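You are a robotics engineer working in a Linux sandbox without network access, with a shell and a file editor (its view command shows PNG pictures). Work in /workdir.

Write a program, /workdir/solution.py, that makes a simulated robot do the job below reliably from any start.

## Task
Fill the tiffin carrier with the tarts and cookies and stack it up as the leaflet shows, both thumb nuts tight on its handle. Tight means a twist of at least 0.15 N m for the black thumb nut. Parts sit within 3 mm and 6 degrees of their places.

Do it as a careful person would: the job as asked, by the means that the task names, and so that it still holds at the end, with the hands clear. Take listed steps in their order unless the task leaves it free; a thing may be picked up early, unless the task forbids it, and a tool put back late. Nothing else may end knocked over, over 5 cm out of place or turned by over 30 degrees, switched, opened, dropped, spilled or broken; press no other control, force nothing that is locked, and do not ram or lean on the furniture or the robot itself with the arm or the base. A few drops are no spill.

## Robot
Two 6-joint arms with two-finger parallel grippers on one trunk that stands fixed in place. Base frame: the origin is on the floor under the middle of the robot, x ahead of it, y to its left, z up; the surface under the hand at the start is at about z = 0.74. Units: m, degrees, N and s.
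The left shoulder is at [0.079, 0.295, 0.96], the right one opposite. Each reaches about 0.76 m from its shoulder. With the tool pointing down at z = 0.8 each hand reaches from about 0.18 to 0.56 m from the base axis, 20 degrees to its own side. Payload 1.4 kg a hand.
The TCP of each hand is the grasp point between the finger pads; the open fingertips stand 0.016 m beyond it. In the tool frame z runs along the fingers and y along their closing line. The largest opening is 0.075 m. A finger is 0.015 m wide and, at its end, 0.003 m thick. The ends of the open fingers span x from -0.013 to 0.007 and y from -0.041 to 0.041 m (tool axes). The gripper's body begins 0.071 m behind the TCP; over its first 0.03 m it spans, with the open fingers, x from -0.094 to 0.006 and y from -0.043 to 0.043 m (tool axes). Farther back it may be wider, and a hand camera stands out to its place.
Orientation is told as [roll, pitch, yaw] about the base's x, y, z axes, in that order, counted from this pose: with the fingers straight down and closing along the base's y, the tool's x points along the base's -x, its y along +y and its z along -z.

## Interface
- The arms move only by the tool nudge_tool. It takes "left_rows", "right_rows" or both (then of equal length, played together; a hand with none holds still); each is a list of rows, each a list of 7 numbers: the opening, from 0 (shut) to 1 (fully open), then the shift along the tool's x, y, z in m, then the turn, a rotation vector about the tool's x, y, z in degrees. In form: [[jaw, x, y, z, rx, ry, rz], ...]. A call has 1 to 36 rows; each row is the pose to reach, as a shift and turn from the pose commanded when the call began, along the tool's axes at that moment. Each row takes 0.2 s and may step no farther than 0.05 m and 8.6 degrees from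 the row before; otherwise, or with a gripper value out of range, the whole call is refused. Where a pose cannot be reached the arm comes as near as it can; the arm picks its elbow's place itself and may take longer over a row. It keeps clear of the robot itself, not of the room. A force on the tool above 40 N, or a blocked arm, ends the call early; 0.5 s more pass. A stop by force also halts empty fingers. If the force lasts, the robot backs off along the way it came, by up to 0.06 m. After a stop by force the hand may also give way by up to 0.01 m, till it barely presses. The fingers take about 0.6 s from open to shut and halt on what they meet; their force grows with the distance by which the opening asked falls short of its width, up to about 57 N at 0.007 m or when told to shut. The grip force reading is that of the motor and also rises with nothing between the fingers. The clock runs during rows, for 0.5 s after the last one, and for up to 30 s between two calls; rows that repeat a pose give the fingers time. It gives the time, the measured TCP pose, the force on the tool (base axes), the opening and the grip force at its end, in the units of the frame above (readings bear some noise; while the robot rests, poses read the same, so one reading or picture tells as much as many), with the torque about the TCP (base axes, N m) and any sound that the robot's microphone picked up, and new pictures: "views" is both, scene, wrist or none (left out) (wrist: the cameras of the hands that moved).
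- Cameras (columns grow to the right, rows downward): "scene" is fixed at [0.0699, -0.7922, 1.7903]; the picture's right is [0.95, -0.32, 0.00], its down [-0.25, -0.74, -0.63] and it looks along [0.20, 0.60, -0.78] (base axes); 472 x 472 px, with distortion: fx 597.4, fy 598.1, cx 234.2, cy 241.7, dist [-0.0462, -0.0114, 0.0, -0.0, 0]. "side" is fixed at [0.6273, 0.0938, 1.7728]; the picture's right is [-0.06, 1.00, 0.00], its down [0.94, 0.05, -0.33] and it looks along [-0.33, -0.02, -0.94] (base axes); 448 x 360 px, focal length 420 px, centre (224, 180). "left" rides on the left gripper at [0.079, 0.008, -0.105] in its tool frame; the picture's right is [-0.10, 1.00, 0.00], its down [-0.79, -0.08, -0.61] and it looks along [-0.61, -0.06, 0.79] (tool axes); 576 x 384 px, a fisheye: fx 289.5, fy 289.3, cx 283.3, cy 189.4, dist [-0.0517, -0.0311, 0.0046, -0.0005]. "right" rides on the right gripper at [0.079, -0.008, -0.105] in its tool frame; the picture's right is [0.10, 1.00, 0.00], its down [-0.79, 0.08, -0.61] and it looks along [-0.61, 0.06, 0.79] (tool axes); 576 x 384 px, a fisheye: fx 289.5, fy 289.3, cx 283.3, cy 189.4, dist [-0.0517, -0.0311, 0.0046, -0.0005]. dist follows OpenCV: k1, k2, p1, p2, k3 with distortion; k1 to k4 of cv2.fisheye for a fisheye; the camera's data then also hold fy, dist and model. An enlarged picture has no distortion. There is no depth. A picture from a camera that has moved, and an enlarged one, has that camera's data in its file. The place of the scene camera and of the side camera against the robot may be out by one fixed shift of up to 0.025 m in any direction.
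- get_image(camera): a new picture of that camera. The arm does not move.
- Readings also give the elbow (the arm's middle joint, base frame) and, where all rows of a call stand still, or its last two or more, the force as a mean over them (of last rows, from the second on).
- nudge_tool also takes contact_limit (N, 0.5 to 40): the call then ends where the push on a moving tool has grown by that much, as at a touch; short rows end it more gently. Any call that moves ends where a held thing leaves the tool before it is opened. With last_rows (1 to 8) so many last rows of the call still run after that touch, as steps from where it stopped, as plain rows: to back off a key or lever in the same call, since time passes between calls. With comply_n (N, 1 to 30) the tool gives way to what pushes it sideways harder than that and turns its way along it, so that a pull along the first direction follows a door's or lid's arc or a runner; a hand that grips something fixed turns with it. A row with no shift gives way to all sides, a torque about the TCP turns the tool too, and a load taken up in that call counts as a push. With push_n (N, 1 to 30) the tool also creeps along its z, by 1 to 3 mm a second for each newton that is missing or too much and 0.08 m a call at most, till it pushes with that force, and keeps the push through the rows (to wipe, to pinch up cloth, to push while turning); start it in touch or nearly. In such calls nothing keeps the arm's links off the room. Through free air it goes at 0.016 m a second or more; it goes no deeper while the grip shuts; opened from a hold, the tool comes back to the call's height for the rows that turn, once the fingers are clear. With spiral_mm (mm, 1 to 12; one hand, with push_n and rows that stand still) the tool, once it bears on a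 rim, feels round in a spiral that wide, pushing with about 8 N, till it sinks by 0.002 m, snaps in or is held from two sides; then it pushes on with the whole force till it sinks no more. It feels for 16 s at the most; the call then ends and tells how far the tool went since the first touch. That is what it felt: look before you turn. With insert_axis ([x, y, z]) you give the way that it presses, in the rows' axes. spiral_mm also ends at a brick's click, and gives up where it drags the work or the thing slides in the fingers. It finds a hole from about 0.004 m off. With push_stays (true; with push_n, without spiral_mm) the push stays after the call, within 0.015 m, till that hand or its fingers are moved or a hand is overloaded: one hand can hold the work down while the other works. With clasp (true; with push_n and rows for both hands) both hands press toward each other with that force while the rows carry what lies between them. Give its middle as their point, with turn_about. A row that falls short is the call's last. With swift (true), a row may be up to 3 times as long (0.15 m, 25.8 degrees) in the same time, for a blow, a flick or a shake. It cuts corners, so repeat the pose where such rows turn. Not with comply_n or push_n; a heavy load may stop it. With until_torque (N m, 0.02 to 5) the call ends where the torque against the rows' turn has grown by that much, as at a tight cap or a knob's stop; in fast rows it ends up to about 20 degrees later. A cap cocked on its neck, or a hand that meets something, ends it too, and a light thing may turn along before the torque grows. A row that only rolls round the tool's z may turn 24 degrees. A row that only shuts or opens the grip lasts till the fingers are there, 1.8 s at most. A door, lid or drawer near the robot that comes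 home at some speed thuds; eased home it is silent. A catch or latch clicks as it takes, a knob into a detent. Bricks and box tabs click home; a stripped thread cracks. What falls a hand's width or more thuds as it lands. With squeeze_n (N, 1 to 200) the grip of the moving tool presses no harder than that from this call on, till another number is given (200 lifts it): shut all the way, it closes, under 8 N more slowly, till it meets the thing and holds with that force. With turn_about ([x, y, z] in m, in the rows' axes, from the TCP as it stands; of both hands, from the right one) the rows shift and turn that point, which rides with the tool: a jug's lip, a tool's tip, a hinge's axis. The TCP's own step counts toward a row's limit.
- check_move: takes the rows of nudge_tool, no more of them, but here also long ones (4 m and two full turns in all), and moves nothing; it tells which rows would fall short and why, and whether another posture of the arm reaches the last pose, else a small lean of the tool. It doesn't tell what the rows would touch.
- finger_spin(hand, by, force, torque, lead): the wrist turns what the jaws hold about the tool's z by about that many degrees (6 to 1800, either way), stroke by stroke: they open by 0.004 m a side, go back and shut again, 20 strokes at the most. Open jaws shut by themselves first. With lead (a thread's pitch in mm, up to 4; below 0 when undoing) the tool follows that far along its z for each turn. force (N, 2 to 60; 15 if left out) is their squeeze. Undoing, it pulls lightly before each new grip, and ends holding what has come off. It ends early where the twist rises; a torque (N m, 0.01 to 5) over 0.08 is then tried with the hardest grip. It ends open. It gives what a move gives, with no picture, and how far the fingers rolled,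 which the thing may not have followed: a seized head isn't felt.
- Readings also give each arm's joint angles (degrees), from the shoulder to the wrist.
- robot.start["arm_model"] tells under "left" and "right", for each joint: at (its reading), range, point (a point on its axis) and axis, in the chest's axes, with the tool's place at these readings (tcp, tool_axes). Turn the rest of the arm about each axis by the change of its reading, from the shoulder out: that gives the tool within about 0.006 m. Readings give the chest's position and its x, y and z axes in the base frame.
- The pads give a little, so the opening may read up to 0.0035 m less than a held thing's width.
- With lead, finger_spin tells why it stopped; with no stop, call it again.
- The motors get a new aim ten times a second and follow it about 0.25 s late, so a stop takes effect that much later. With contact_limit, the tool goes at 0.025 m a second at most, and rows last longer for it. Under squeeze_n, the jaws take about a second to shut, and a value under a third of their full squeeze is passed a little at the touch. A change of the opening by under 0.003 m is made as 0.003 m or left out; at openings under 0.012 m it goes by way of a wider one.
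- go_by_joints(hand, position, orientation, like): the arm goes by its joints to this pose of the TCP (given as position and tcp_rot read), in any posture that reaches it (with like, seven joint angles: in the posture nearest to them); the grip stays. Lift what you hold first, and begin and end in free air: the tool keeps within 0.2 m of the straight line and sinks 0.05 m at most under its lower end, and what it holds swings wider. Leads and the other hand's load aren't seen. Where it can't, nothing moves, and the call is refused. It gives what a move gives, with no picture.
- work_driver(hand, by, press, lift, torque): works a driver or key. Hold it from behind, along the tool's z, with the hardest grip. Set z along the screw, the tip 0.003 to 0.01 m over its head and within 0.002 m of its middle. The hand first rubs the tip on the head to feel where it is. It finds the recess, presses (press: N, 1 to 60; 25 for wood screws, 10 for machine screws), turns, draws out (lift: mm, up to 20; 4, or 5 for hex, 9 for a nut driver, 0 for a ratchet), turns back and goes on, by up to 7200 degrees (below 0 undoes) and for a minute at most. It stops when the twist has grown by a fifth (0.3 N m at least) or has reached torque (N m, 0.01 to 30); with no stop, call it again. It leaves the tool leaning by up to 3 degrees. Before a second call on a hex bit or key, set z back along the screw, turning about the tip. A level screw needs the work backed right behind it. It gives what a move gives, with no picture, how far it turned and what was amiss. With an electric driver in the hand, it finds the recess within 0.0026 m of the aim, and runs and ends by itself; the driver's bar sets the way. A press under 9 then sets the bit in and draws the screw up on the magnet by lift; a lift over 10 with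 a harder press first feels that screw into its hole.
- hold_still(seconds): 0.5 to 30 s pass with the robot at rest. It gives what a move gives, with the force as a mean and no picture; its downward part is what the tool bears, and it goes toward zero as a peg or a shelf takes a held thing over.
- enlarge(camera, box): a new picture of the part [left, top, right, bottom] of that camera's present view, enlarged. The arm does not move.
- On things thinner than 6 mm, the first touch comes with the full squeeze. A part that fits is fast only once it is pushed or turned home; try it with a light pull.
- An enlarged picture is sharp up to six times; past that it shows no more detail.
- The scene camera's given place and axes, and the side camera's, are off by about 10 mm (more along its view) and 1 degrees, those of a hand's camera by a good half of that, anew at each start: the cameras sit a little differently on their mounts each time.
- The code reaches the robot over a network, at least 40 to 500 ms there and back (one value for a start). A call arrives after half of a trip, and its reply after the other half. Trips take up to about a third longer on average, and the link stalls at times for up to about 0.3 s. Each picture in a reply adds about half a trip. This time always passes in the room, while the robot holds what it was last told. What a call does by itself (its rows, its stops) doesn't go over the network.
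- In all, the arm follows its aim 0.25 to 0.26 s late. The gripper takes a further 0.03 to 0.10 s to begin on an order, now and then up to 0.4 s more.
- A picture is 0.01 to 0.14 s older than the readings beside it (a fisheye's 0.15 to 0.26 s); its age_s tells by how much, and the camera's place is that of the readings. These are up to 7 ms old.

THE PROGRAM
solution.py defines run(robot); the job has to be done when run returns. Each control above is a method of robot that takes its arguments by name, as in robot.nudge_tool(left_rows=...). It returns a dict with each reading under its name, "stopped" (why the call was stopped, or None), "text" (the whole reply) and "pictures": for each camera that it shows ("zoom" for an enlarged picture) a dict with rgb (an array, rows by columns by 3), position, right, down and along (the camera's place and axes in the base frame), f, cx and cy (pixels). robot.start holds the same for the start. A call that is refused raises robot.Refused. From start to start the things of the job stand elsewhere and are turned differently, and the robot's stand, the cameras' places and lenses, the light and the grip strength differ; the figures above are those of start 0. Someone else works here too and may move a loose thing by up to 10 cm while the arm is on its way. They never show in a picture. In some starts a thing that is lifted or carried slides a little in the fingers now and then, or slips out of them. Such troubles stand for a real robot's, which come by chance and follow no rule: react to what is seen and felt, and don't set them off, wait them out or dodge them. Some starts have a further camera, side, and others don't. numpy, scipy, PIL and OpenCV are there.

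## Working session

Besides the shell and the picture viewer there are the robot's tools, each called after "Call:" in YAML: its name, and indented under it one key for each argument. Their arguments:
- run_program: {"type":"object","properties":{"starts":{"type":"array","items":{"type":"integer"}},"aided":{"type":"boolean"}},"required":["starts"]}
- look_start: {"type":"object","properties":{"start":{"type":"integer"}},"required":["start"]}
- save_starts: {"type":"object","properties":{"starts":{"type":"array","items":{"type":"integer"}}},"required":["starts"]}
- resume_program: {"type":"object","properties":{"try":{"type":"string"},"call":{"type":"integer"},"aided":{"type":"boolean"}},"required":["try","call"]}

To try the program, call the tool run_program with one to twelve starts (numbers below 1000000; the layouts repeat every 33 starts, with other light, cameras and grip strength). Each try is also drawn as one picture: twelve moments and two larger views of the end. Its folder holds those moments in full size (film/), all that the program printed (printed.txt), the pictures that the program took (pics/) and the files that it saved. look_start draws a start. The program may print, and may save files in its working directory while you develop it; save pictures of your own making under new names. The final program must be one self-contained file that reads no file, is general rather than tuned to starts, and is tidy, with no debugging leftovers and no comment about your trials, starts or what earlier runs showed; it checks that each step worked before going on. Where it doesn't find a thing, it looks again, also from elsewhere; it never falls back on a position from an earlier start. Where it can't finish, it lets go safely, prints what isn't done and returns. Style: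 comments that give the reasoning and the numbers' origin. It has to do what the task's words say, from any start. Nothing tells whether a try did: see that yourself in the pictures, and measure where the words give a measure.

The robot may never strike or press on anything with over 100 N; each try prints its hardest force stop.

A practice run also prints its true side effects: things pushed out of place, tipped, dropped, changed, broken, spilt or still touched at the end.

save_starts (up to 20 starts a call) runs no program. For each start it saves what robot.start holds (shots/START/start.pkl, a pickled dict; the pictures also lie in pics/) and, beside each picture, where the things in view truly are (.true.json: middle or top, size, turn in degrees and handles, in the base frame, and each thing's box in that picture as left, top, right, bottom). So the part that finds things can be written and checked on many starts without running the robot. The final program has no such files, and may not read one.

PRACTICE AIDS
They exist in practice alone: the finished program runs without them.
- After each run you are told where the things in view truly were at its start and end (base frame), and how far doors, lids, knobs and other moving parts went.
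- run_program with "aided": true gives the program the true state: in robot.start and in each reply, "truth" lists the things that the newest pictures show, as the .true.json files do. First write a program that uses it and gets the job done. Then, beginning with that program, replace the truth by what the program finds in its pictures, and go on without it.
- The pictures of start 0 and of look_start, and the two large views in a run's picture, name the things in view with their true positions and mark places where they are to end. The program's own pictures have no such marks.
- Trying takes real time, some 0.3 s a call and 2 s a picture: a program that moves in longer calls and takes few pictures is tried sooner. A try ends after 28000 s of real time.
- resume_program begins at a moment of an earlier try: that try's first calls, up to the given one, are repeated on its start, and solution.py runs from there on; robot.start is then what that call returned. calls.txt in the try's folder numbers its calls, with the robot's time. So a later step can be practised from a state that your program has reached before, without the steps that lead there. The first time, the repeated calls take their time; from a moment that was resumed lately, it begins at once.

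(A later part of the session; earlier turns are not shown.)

```bash
cd /workdir && ls -la . src dev runs && cat src/a_geom.py src/d_arm.py
```

```text
.:
total 48
drwxr-xr-x  8 agent agent 4096 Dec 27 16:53 .
drwxr-xr-x 22 root  root  4096 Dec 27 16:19 ..
drwxr-xr-x  2 agent agent 4096 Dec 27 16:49 dev
drwxr-xr-x  2 agent agent 4096 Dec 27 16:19 pics
drwxr-xr-x  6 agent agent 4096 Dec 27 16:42 runs
drwxr-xr-x 35 agent agent 4096 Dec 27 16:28 shots
-rw-r--r--  1 agent agent 8699 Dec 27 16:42 solution.py
drwxr-xr-x  2 agent agent 4096 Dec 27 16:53 src
drwxr-xr-x  3 agent agent 4096 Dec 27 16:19 start0

dev:
total 44
drwxr-xr-x 2 agent agent  4096 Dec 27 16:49 .
drwxr-xr-x 8 agent agent  4096 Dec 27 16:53 ..
-rw-r--r-- 1 agent agent  2667 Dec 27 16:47 c0.py
-rw-r--r-- 1 agent agent  2366 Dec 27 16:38 e1.py
-rw-r--r-- 1 agent agent  2882 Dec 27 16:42 e2.py
-rw-r--r-- 1 agent agent  3605 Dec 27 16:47 f0.py
-rw-r--r-- 1 agent agent 10886 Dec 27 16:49 g0.py
-rw-r--r-- 1 agent agent  3153 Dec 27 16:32 k0.py
-rw-r--r-- 1 agent agent  2793 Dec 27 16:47 v0.py

runs:
total 24
drwxr-xr-x 6 agent agent 4096 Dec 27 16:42 .
drwxr-xr-x 8 agent agent 4096 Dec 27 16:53 ..
drwxr-xr-x 4 agent agent 4096 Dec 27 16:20 001_start0
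drwxr-xr-x 3 agent agent 4096 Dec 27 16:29 004_start5
drwxr-xr-x 4 agent agent 4096 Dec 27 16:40 005_start0
drwxr-xr-x 4 agent agent 4096 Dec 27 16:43 006_start0

src:
total 40
drwxr-xr-x 2 agent agent  4096 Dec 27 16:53 .
drwxr-xr-x 8 agent agent  4096 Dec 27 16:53 ..
-rw-r--r-- 1 agent agent  2606 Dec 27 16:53 a_geom.py
-rw-r--r-- 1 agent agent  9631 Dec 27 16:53 b_shapes.py
-rw-r--r-- 1 agent agent 11670 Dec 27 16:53 c_view.py
-rw-r--r-- 1 agent agent  3086 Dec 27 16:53 d_arm.py
import math

import cv2
import numpy as np
from scipy.spatial import ConvexHull
from scipy.spatial.transform import Rotation

# ---------------------------------------------------------------------------------------------
# Poses. A pose is a 4 x 4 matrix; lengths are in metres and angles in degrees.
# ---------------------------------------------------------------------------------------------
MM = 1e-3
UP = np.array([0.0, 0.0, 1.0])
TABLE = 0.74  # height of the table, as the task gives it
TOOL_DOWN = np.diag([-1.0, 1.0, -1.0, 1.0])  # the tool at roll = pitch = yaw = 0


class Failed(Exception):
    """A step could not be done."""


def turn(x=0.0, y=0.0, z=0.0):
    """The pose that turns by this rotation vector."""
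    T = np.eye(4)
    T[:3, :3] = cv2.Rodrigues(np.radians([x, y, z]))[0]
    return T


def shift(x=0.0, y=0.0, z=0.0):
    T = np.eye(4)
    T[:3, 3] = x, y, z
    return T


def inv(T):
    return np.linalg.inv(T)


def apply(T, points):
    return np.asarray(points) @ T[:3, :3].T + T[:3, 3]


def pos(T):
    return T[:3, 3].copy()


def norm(v):
    return np.linalg.norm(v, axis=-1)


def unit(v):
    return v / (np.linalg.norm(v, axis=-1, keepdims=True) + 1e-12)


def wrap(angle, period=360.0):
    return (angle + period / 2) % period - period / 2


def heading(v):
    return math.degrees(math.atan2(v[1], v[0]))


def lean(T):
    """How far a pose's z axis is from straight up."""
    return math.degrees(math.acos(np.clip(T[2, 2], -1, 1)))


def nudged(T, d):
    """T shifted by d[:3] and turned about its own origin by d[3:], both along the outer axes."""
    out = turn(*d[3:]) @ T
    out[:3, 3] = T[:3, 3] + d[:3]
    return out


def gap(T0, T1):
    """The six numbers d for which nudged(T0, d) is T1."""
    rotation = Rotation.from_matrix(T1[:3, :3] @ T0[:3, :3].T)
    return np.r_[pos(T1) - pos(T0), rotation.as_rotvec(degrees=True)]


def raised(T, height):
    return shift(z=height) @ T


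def flat(point, yaw=0.0):
    return shift(*point) @ turn(z=yaw)


def levelled(T):
    """T set upright, with its place and its yaw kept."""
    return flat(pos(T), heading(T[:3, 0]))


def tool(point, yaw, tilt=0.0, roll=0.0):
    """A tool pose; tilt swings the fingers from straight down toward the direction yaw."""
    return flat(point, yaw) @ turn(y=-tilt) @ turn(x=roll) @ TOOL_DOWN


def grid(*axes):
    return np.stack(np.meshgrid(*axes, indexing="ij"), -1).reshape(-1, len(axes))


def span(half, step):
    """Evenly spaced values from -half to half, zero among them."""
    n = int(round(half / step))
    return np.arange(-n, n + 1) * step


# ---------------------------------------------------------------------------------------------
# The arms.
# ---------------------------------------------------------------------------------------------
JOINTS = [0, 1, 3, 4, 5, 6]  # the third of the seven readings is no joint on this arm


class Kinematics:
    """A waist, three parallel pitch joints, a wrist swing and a roll; the last two axes meet."""

    def __init__(self, model, chest):
        self.at = np.array(model["at"], float)[JOINTS]
        self.limits = np.array(model["range"], float)[JOINTS]
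        points = np.array(model["point"], float)[JOINTS] + chest
        self.axes = unit(np.array(model["axis"], float)[JOINTS])
        home = shift(*(np.array(model["tcp"]) + chest))
        home[:3, :3] = Rotation.from_matrix(np.array(model["tool_axes"]).T).as_matrix()
        self.waist = points[0]
        wrist = points[5] + self.axes[5] * ((points[4] - points[5]) @ self.axes[5])
        self.wrist = apply(inv(home), wrist)
        out = np.cross(self.axes[1], UP)
        shoulder, elbow, bend, end = (complex((p - self.waist) @ out, p[2]) for p in (*points[1:4], wrist))
        self.shoulder, self.links = shoulder, (elbow - shoulder, bend - elbow, end - bend)
        self.heading = heading(out)
        self.swing_axis = self.axes[4] * np.sign(self.axes[4] @ out)
        self.home_angles = np.zeros(6)
        self.home_angles = self.solve(home) - self.at

    def solve(self, T):
        """The joint angles for tool pose T with the elbow up, or None beyond the arm's length."""
        wrist = apply(T, self.wrist)
        out = unit((wrist - self.waist) * [1, 1, 0])
        left, fingers = np.cross(UP, out), T[:3, 2]
        last = complex(fingers @ out, fingers[2])  # the last link points the way the fingers do
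        swing_axis = unit(np.cross(fingers, left))
        reach = complex((wrist - self.waist) @ out, wrist[2]) - last / abs(last) * abs(self.links[2]) - self.shoulder
        upper, fore = abs(self.links[0]), abs(self.links[1])
        cosine = (abs(reach) ** 2 - upper ** 2 - fore ** 2) / (2 * upper * fore)
        if abs(cosine) >= 1:
            return None
        elbow = math.acos(cosine)
        rise = np.angle(reach) + math.atan2(fore * math.sin(elbow), upper + fore * cosine)
        angles = np.degrees([math.atan2(out[1], out[0]) * self.axes[0][2], -rise, -elbow, rise - elbow - np.angle(last),
                             math.asin(fingers @ left) * np.sign(self.axes[4] @ self.swing_axis),
                             math.atan2(T[:3, 1] @ swing_axis, -T[:3, 0] @ swing_axis) * -np.sign(self.axes[5][2])])
        return angles - self.home_angles

    def margin(self, T):
        """Degrees that the joints have to spare at T; the elbow counts as used up when nearly straight."""
        q = self.solve(T)
        if q is None:
            return -90.0
        return float(min((q - self.limits[:, 0]).min(), (self.limits[:, 1] - q).min(), q[2] - STRAIGHT_ELBOW))


STRAIGHT_ELBOW = 28.0  # the elbow reads 14 degrees when straight; near that it is slow to answer
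```

```bash
cd /workdir && cat src/b_shapes.py src/c_view.py
```

```text
# ---------------------------------------------------------------------------------------------
# Shapes. All sizes were measured in enlarged pictures of the parts and are written in mm.
# A part's origin is the middle of its underside; its x axis runs through its two eyes.
# ---------------------------------------------------------------------------------------------
class Round:
    """A turned solid with the outline [(radius, z), ...]; bore makes it a tube."""

    def __init__(self, outline, x=0.0, bore=0.0, marks=(), frame=None, rims=True):
        self.r, self.z = np.array(outline, float).T * MM
        self.frame = shift(x * MM) if frame is None else frame
        self.bore = bore * MM
        self.circles = list(marks) + (list(outline) if rims else [])
        if bore:
            self.circles.append((bore, outline[-1][1]))

    def edges(self, eye):
        eye = apply(inv(self.frame), eye)
        found = []
        for r, z in self.circles:
            a = np.linspace(0, 2 * np.pi, max(16, int(r * 4)), endpoint=False)
            c, s = np.cos(a), np.sin(a)
            found.append((np.c_[r * c, r * s, z + 0 * a] * MM, np.c_[-s, c, 0 * a]))
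        for r0, r1, z0, z1 in zip(self.r, self.r[1:], self.z, self.z[1:]):
            # A cone's outline is the pair of lines whose tangent planes hold the eye.
            cosine = (r0 + (r1 - r0) * (eye[2] - z0) / (z1 - z0)) / math.hypot(*eye[:2])
            if abs(cosine) < 1 and z1 - z0 > 2 * MM:
                for a in math.atan2(eye[1], eye[0]) + np.array([-1, 1]) * math.acos(cosine):
                    c, s = math.cos(a), math.sin(a)
                    found.append(line([r0 * c, r0 * s, z0], [r1 * c, r1 * s, z1]))
        return [(apply(self.frame, X), T @ self.frame[:3, :3].T) for X, T in found]

    def holds(self, points, skin):
        P = apply(inv(self.frame), points)
        r, z = np.hypot(P[..., 0], P[..., 1]), P[..., 2]
        inside = (z > self.z[0] + skin) & (z < self.z[-1] - skin) & (r < np.interp(z, self.z, self.r) - skin)
        return inside & (r > self.bore + skin) if self.bore else inside

    def balls(self):
        """Rows of x, y, z, radius: small balls that fill the solid's surface."""
        ball = min(1.5 * MM if self.bore else 3 * MM, self.r.min(), (self.z[-1] - self.z[0]) / 2)
        rows = []
        for z in np.linspace(self.z[0] + ball, self.z[-1] - ball, 2 + int((self.z[-1] - self.z[0]) / (5 * MM))):
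            r = np.interp(z, self.z, self.r) - ball
            lid = not self.bore and z > self.z[-1] - ball * 1.01
            for radius in np.arange(r, -1e-9, -7 * MM) if lid else [r]:
                a = np.linspace(0, 2 * np.pi, 1 + int(radius * 1.4 / MM), endpoint=False)
                rows.append(np.c_[radius * np.cos(a), radius * np.sin(a), z + 0 * a])
        centres = apply(self.frame, np.concatenate(rows))
        return np.c_[centres, np.full(len(centres), ball)]


class Block:
    def __init__(self, x, y, z, drawn=(0, 1, 2)):
        self.low, self.high = np.sort(np.array([x, y, z], float) * MM).T
        self.drawn = drawn  # the axes along which its edges show

    def edges(self, eye):
        found = []
        for axis in self.drawn:
            for corner in grid(*[[self.low[k]] if k == axis else [self.low[k], self.high[k]] for k in range(3)]):
                found.append(line(corner, np.where(np.arange(3) == axis, self.high, corner)))
        return found

    def holds(self, points, skin):
        return ((points > self.low + skin) & (points < self.high - skin)).all(-1)

    def balls(self):
        ball = min(3 * MM, (self.high - self.low).min() / 2)
        centres = grid(*[np.linspace(a + ball, b - ball, 1 + math.ceil((b - a - 2 * ball) / (5 * MM) - 1e-6))
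                         for a, b in zip(self.low, self.high)])
        return np.c_[centres, np.full(len(centres), ball)]


def line(a, b):
    """Points about 1.5 mm apart between a and b, and the direction at each."""
    a, b = np.array(a, float), np.array(b, float)
    n = max(1, round(norm(b - a) / (1.5 * MM)))
    return a + ((np.arange(n) + 0.5) / n)[:, None] * (b - a), np.tile(unit(b - a), (n, 1))


class Shape:
    def __init__(self, *solids):
        self.solids = solids
        self.balls = np.concatenate([s.balls() for s in solids])
        self.low = (self.balls[:, :3] - self.balls[:, 3:]).min(0)
        self.high = (self.balls[:, :3] + self.balls[:, 3:]).max(0)
        self.middle = (self.low + self.high) / 2
        self.radius = (norm(self.balls[:, :3] - self.middle) + self.balls[:, 3]).max()

    def edges(self, eye):
        found = [e for s in self.solids for e in s.edges(eye)]
        return np.concatenate([e[0] for e in found]), np.concatenate([e[1] for e in found])

    def hides(self, points, eye):
        """Which of the points the shape hides from the eye (all in the shape's frame)."""
        way = unit(eye - points)
        with np.errstate(divide="ignore", invalid="ignore"):
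            t = (np.stack([self.low, self.high])[:, None] - points) / way
        first, last = np.maximum(t.min(0).max(1), 0.0), t.max(0).min(1)
        hidden = np.zeros(len(points), bool)
        near = np.flatnonzero(last > first)
        if len(near):
            # Short steps where the ray sets out, so that an edge is hidden by its own solid.
            steps = np.r_[0.7, 1.4, np.arange(2.5, (last - first)[near].max() / MM + 1, 1.6)] * MM
            P = points[near, None] + (first[near, None] + steps)[..., None] * way[near, None]
            for solid in self.solids:
                hidden[near] |= solid.holds(P, 0.12 * MM).any(1)
        return hidden


ROD_X, ROD_TOP = 66 * MM, 126 * MM
BASE_HEIGHT, TIER_HEIGHT, TIER_FLOOR = 8 * MM, 30 * MM, 4 * MM
BOARD_HEIGHT = 8 * MM
SIDES = (-1, 1)


def eyes(z0, z1):
    return [Round([(9, z0), (9, z1)], x=66 * s, bore=3.6) for s in SIDES]


SHAPES = {
    "base": Shape(Round([(56, 0), (56, 8)]),
                  *[Block((55 * s, 75 * s), (-10, 10), (0, 7), drawn=(0, 1)) for s in SIDES],
                  *[Round([(3, 7), (3, 124.6), (2, 126)], x=66 * s, marks=[(3, 111.5)]) for s in SIDES]),
    "tier": Shape(Round([(56, 0), (56, 29.8)], bore=53, marks=[(56, 27), (53, 4)]),
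                  Round([(54, 0), (54, 4)], rims=False),
                  Block((-53, 53), (-1.5, 1.5), (3, 13), drawn=(0,)),
                  Block((-1.5, 1.5), (-53, 53), (3, 13), drawn=(1,)), *eyes(21, 28.5)),
    "lid": Shape(Round([(56, 0), (56, 4)]), Round([(4, 3), (4, 15)], rims=False),
                 Round([(9.8, 14.4), (9.8, 24.5), (7, 28)]), *eyes(0, 7.5)),
    "handle": Shape(*[Block((26.5 * s, 58 * s), (-6.8, 6.8), (0, 3), drawn=(0,)) for s in SIDES],
                    *[Block((26.5 * s, 28.8 * s), (-6.8, 6.8), (0, 55.5), drawn=(1, 2)) for s in SIDES],
                    Round([(7.5, -26), (9, -10), (9, 10), (7.5, 26)], frame=shift(z=49.5 * MM) @ turn(y=90), rims=False),
                    *eyes(0, 5.5)),
    "nut": Shape(Round([(8, 0), (8, 6.5)]), Round([(11.6, 6), (11.6, 16.8)], bore=2.9)),
    "pastry": Shape(Round([(12.6, 0), (14.6, 13.4)]), Round([(13.2, 13), (13.2, 17.5)])),
}

# The outline of one finger as its camera sees it: x, distance from the pad's face, z (tool axes).
FINGER_CORNERS = np.array([[4.9, 0, 16], [-5.5, 0, 15.7], [-18.6, 0.1, 1.2], [-48.8, 2.2, -32],
                           [5, 2.7, 16.8], [5, 7.7, -10.4], [5, 18.9, -37.2]]) * MM
FINGER_EDGES = ((0, 1), (1, 2), (2, 3), (4, 5), (5, 6), (0, 4))
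# The finger in slices: z, its front and its thickness there. Its back is at x = 5.5 throughout.
FINGER_SLICES = ((16.3, -6, 2.8), (-10.4, -30, 7.7), (-35, -53, 18.2), (-47, -94, 22), (-76, -96, 28))
TIP = np.array([0.0, 0.0, 16 * MM])  # the middle between the fingertips
OPEN = 0.075


class Gripper:
    """The hand at one opening, as convex pieces in the tool frame."""
    known = {}

    @classmethod
    def at(cls, opening):
        key = round(opening / MM)
        if key not in cls.known:
            cls.known[key] = cls(key)
        return cls.known[key]

    def __init__(self, opening_mm):
        half = opening_mm / 2
        pieces = [[(x, s * (half + y), z) for z, front, thick in pair for x in (front, 5.5) for y in (0, thick)]
                  for s in SIDES for pair in zip(FINGER_SLICES, FINGER_SLICES[1:])]
        pieces.append(grid((-97, 7), (-47, 47), (-105, -58)))  # the racks that drive the fingers
        ring = np.radians(np.arange(0, 360, 45))
        pieces.append([(-44 + 33 * math.cos(a), 33 * math.sin(a), z) for a in ring for z in (-100, -230)])  # motors
        self.seen = [np.array(p, float) * MM for p in pieces[:-1]]
        pieces.append(grid((-20, 80), (-14, 14), (-127, -112)))  # the camera's stick
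        pieces.append([(87 + x, y, -119 + z) for x, z in ((19, 0), (0, 19), (-19, 0), (0, -19)) for y in (-22, 22)])
        self.corners = np.concatenate([np.array(p, float) * MM for p in pieces])
        faces = [np.unique(ConvexHull(np.array(p, float) * MM).equations.round(6), axis=0) for p in pieces]
        self.faces = np.concatenate(faces)
        self.first_face = np.cumsum([0] + [len(f) for f in faces[:-1]])

    def clearance(self, T, balls):
        """The least distance of the hand at pose T from the balls; it errs on the small side."""
        P = apply(inv(T), balls[:, :3])
        near = ((P > self.corners.min(0) - 0.03) & (P < self.corners.max(0) + 0.03)).all(1)
        if not near.any():
            return 0.03
        outside = P[near] @ self.faces[:, :3].T + self.faces[:, 3]
        return float((np.maximum.reduceat(outside, self.first_face, axis=1).min(1) - balls[near, 3]).min())


# ---------------------------------------------------------------------------------------------
# Pictures, and fitting shapes to their edges.
# ---------------------------------------------------------------------------------------------
def reported_camera(picture):
    T = shift(*picture["position"])
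    axes = np.array([picture["right"], picture["down"], picture["along"]], float).T
    T[:3, :3] = Rotation.from_matrix(axes).as_matrix()
    return T


class View:
    """A picture of a hand's camera (plain fisheye or enlarged) with the camera's pose T."""

    def __init__(self, picture, T):
        self.rgb, self.T = np.asarray(picture["rgb"]), T
        self.f = np.array([picture["f"], picture.get("fy", picture["f"])])
        self.centre = np.array([picture["cx"], picture["cy"]]) - 0.5  # pixel middles at whole numbers
        self.dist = picture["dist"] if picture.get("model") == "fisheye" else None
        self.size = np.array(self.rgb.shape[1::-1])
        # On a log scale an edge is as strong in shade as in light.
        self.log = np.log(self.rgb.astype(np.float32) + 14)
        self.blocked = np.zeros(self.rgb.shape[:2], np.uint8)
        self.edge_maps = {}

    @property
    def eye(self):
        return self.T[:3, 3]

    def bend(self, angle):
        t, k = np.minimum(angle, 1.35) ** 2, self.dist
        return 1 + t * (k[0] + t * (k[1] + t * (k[2] + t * k[3])))

    def project(self, points):
        v = (np.asarray(points) - self.eye) @ self.T[:3, :3]
        if self.dist is None:
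            return v[..., :2] / np.maximum(v[..., 2:], 1e-4) * self.f + self.centre
        out = np.hypot(v[..., :1], v[..., 1:2]) + 1e-12
        angle = np.arctan2(out, v[..., 2:])
        return v[..., :2] / out * angle * self.bend(angle) * self.f + self.centre

    def rays(self, pixels):
        x = (np.asarray(pixels, float) - self.centre) / self.f
        if self.dist is None:
            v = unit(np.concatenate([x, np.ones_like(x[..., :1])], -1))
        else:
            angle = out = norm(x)[..., None] + 1e-12
            for _ in range(15):
                angle = out / self.bend(angle)
            v = np.concatenate([x / out * np.sin(angle), np.cos(angle)], -1)
        return v @ self.T[:3, :3].T

    def on_level(self, pixels, z):
        way = self.rays(pixels)
        return self.eye + way * (z - self.eye[2]) / np.minimum(way[..., 2:], -1e-3)

    def shows(self, points, margin=3):
        """Which points are inside the picture and not behind the hand."""
        u = self.project(points)
        ok = ((u > margin) & (u < self.size - 1 - margin)).all(-1)
        ok &= unit(np.asarray(points) - self.eye) @ self.T[:3, 2] > 0.5  # the lens's rim is smeared
        u = np.where(ok[..., None], u, 0).astype(int)
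        return ok & (self.blocked[u[..., 1], u[..., 0]] == 0)

    def block(self, corners, grow=2):
        """Mark a convex thing as hiding what is behind it."""
        t = np.linspace(0, 0.5, 3)[:, None, None, None]
        P = (corners[:, None] * t + corners[None] * (1 - t)).reshape(-1, 3)
        outline = cv2.convexHull(np.clip(self.project(P), -4000, 4000).astype(np.int32))
        cv2.fillConvexPoly(self.blocked, outline, 1)
        cv2.polylines(self.blocked, [outline], True, 1, 2 * grow + 1)

    def sample(self, image, pixels):
        u = np.asarray(pixels, np.float32).reshape(len(pixels), -1, 2)
        out = cv2.remap(image, u[..., 0], u[..., 1], cv2.INTER_LINEAR, borderMode=cv2.BORDER_REPLICATE)
        return out.reshape(pixels.shape[:-1] + image.shape[2:])

    def pixel_motion(self, points):
        """How each point's pixel moves per metre along x, y and z: N x 2 x 3."""
        u = self.project(points)
        return np.stack([(self.project(points + d) - u) / 1e-5 for d in np.eye(3) * 1e-5], -1)

    def edge_map(self, blur):
        """For 8 directions across an edge, how clearly (0 to 1) each pixel lies on such an edge."""
        blur = round(max(1.0, blur) * 2) / 2
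        if blur not in self.edge_maps:
            smooth = cv2.GaussianBlur(self.log, (0, 0), blur)
            gx, gy = (cv2.Sobel(smooth, -1, *d) * (blur * 2.5 / 8) for d in ((1, 0), (0, 1)))
            xx, xy, yy = (gx * gx).sum(2), (gx * gy).sum(2), (gy * gy).sum(2)
            maps = []
            for a in np.arange(8) * np.pi / 8:
                c, s = math.cos(a), math.sin(a)
                across = np.maximum(xx * c * c + 2 * xy * c * s + yy * s * s, 0)
                along = np.maximum(xx + yy - across, 0)
                step = np.maximum(np.sqrt(across) - np.sqrt(along), 0)
                maps.append(step / (step + 0.12))
            self.edge_maps[blur] = np.array(maps, np.float32)
        return self.edge_maps[blur]

    def find_edges(self, pixels, normals, reach):
        """From each pixel, the distance along its normal to the likeliest edge, and how clear that is."""
        step = np.maximum(reach / 10, 0.5)[:, None]
        k = np.arange(-12, 13)
        tangents = normals[:, ::-1] * [1, -1]
        line_ = pixels[:, None] + (k * step)[..., None] * normals[:, None]
        profile = np.mean([self.sample(self.log, line_ + o * tangents[:, None]) for o in (-2, -1, 0, 1, 2)], 0)
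        rise = norm(profile[:, 2:] - profile[:, :-2])
        inner = rise[:, 1:-1]
        clear = inner / (inner + 0.08) * ((inner > rise[:, :-2]) & (inner >= rise[:, 2:]))
        best = (clear * np.exp(-2 * (k[2:-2] * step / reach[:, None]) ** 2)).argmax(1)
        rows = np.arange(len(pixels))
        a, b, c = rise[rows, best], rise[rows, best + 1], rise[rows, best + 2]
        between = np.clip(0.5 * (a - c) / np.minimum(a - 2 * b + c, -1e-6), -0.5, 0.5)
        return (k[2:-2][best] + between) * step[:, 0], np.clip(clear[rows, best] * 1.5 - 0.3, 0, 1)


class Thing:
    def __init__(self, name, kind, T):
        self.name, self.kind, self.T = name, kind, T
        self.shape = SHAPES[kind]

    def at(self, T):
        return Thing(self.name, self.kind, T)

    @property
    def middle(self):
        return apply(self.T, self.shape.middle)

    def balls(self):
        return np.c_[apply(self.T, self.shape.balls[:, :3]), self.shape.balls[:, 3]]

    def outline(self, view, others=(), spacing=3.0):
        """The edge points that the view shows, with their directions, in the thing's own frame."""
        eye = apply(inv(self.T), view.eye)
        X, along = self.shape.edges(eye)
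        world = apply(self.T, X)
        keep = np.flatnonzero(view.shows(world))
        if len(keep):
            walked = np.cumsum(np.r_[0, np.minimum(norm(np.diff(view.project(world[keep]), axis=0)), spacing)])
            keep = keep[np.unique(walked // (spacing * 0.999), return_index=True)[1]]
            keep = keep[~self.shape.hides(X[keep], eye)]
        for other in others:
            keep = keep[~other.shape.hides(apply(inv(other.T), world[keep]), apply(inv(other.T), view.eye))]
        return X[keep], along[keep]


def project_outline(view, T, outline, pivot):
    """Pixels, normals, pixels per metre, and the pixels' motion (N x 2 x 6) as the thing moves about pivot."""
    X = apply(T, outline[0])
    motion = view.pixel_motion(X)
    tangents = unit(np.einsum("nij,nj->ni", motion, outline[1] @ T[:3, :3].T))
    normals = tangents[:, ::-1] * [-1, 1]
    turning = np.cross((X - pivot)[:, None], motion) * math.radians(1)
    scale = norm(np.einsum("nij,ni->nj", motion, normals))
    return view.project(X), normals, scale, np.concatenate([motion, turning], -1)


def edge_equations(view, T, outline, pivot, reach):
    """Weighted equations A d = b that pull an outline onto the edges within reach, and each point's support."""
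    pixels, normals, scale, motion = project_outline(view, T, outline, pivot)
    reach_px = np.maximum(reach * scale, 1.5)
    offset, clear = view.find_edges(pixels, normals, reach_px)
    noise = 0.5 + 0.25 * MM * scale  # half a pixel, and a quarter mm for the shapes' sizes
    weight = np.sqrt(clear / (1 + (offset / (0.4 * reach_px)) ** 2)) / noise
    support = clear * np.exp(-0.5 * (offset / noise) ** 2)
    return np.einsum("ni,nij->nj", normals, motion) * weight[:, None], offset * weight, support


def search(T, outlines, pivot, steps, blur, keep=3):
    """Of the candidate moves (rows of six) about pivot, the few that put the outlines best on edges."""
    total, count = np.zeros(len(steps), np.float32), 0
    for view, outline in outlines:
        few = slice(None, None, 1 + len(outline[0]) // 260)
        pixels, normals, scale, motion = project_outline(view, T, (outline[0][few], outline[1][few]), pivot)
        maps = view.edge_map(blur * np.median(scale))
        direction = np.round(np.arctan2(normals[:, 1], normals[:, 0]) * 8 / np.pi).astype(int) % 8
        for i in range(0, len(steps), 4000):
            u = (steps[i:i + 4000] @ motion.reshape(-1, 6).T).reshape(-1, len(pixels), 2) + pixels + 0.5
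            u = np.clip(u, 0, view.size - 1).astype(np.int32)
            total[i:i + 4000] += maps[direction, u[..., 1], u[..., 0]].sum(1)
        count += len(pixels)
    best = []
    size = np.r_[1, 1, 1, [math.radians(0.05)] * 3]  # a degree moves a point 50 mm out by 0.9 mm
    while len(best) < keep and total.max() > 0:
        best.append(steps[total.argmax()])
        total[norm((steps - best[-1]) * size) < 4 * blur] = 0
    return best


def moved(T, pivot, d):
    """T after the move d about the point pivot."""
    return shift(*(pivot + d[:3])) @ turn(*d[3:]) @ shift(*-pivot) @ T


def refine(T, outlines, prior, spread, middle, reaches):
    """Pull a pose onto the edges; prior and spread say where it is expected and how surely."""
    support = np.zeros(1)
    for reach in reaches:
        pivot = apply(T, middle)
        parts = [edge_equations(view, T, outline, pivot, reach * MM) for view, outline in outlines]
        A, b, support = (np.concatenate(p) for p in zip(*parts))
        back = gap(T @ shift(*middle), prior @ shift(*middle))
        # Neighbouring points err alike, so four of them count as one.
        d = np.linalg.solve(A.T @ A / 4 + np.diag(1 / spread ** 2), A.T @ b / 4 + back / spread ** 2)
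        T = moved(T, pivot, d)
    return T, float(support.mean())


def fit(thing, views, spread, others=(), steps=None, blur=0.7 * MM):
    """The thing's pose in these views and the share (0 to 1) of its outline that edges bear out.

    spread holds the expected errors of thing.T (three shifts, three turns); steps are the moves to try first.
    """
    def outlines(T):
        found = [(v, thing.at(T).outline(v, others)) for v in views]
        return [(v, o) for v, o in found if len(o[0]) >= 4]

    spread, middle = np.array(spread, float), thing.shape.middle
    seen = outlines(thing.T)
    if sum(len(o[0]) for _, o in seen) < 16:
        return thing.T, 0.0
    starts = [np.zeros(6)] if steps is None else search(thing.T, seen, thing.middle, steps, blur)
    tries = [refine(moved(thing.T, thing.middle, d), seen, thing.T, spread, middle, (2, 1.4, 1)) for d in starts]
    T = max(tries, key=lambda t: t[1])[0]
    seen = outlines(T)
    if not seen:
        return thing.T, 0.0
    return refine(T, seen, thing.T, spread, middle, (1.4, 1, 0.7, 0.7))


def steps_around(view, point, across, deep, step, yaw=0.0, yaw_step=1.5):
    """Candidate moves: fine across the line of sight, coarse along it, and turns about the vertical."""
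    sight = unit(point - view.eye)
    right = unit(np.cross(sight, view.T[:3, 1]))
    g = grid(span(across, step), span(across, step), span(deep, 3 * step), span(yaw, yaw_step))
    return np.c_[g[:, :3] @ np.array([right, np.cross(sight, right), sight]), np.zeros((len(g), 2)), g[:, 3]]
```

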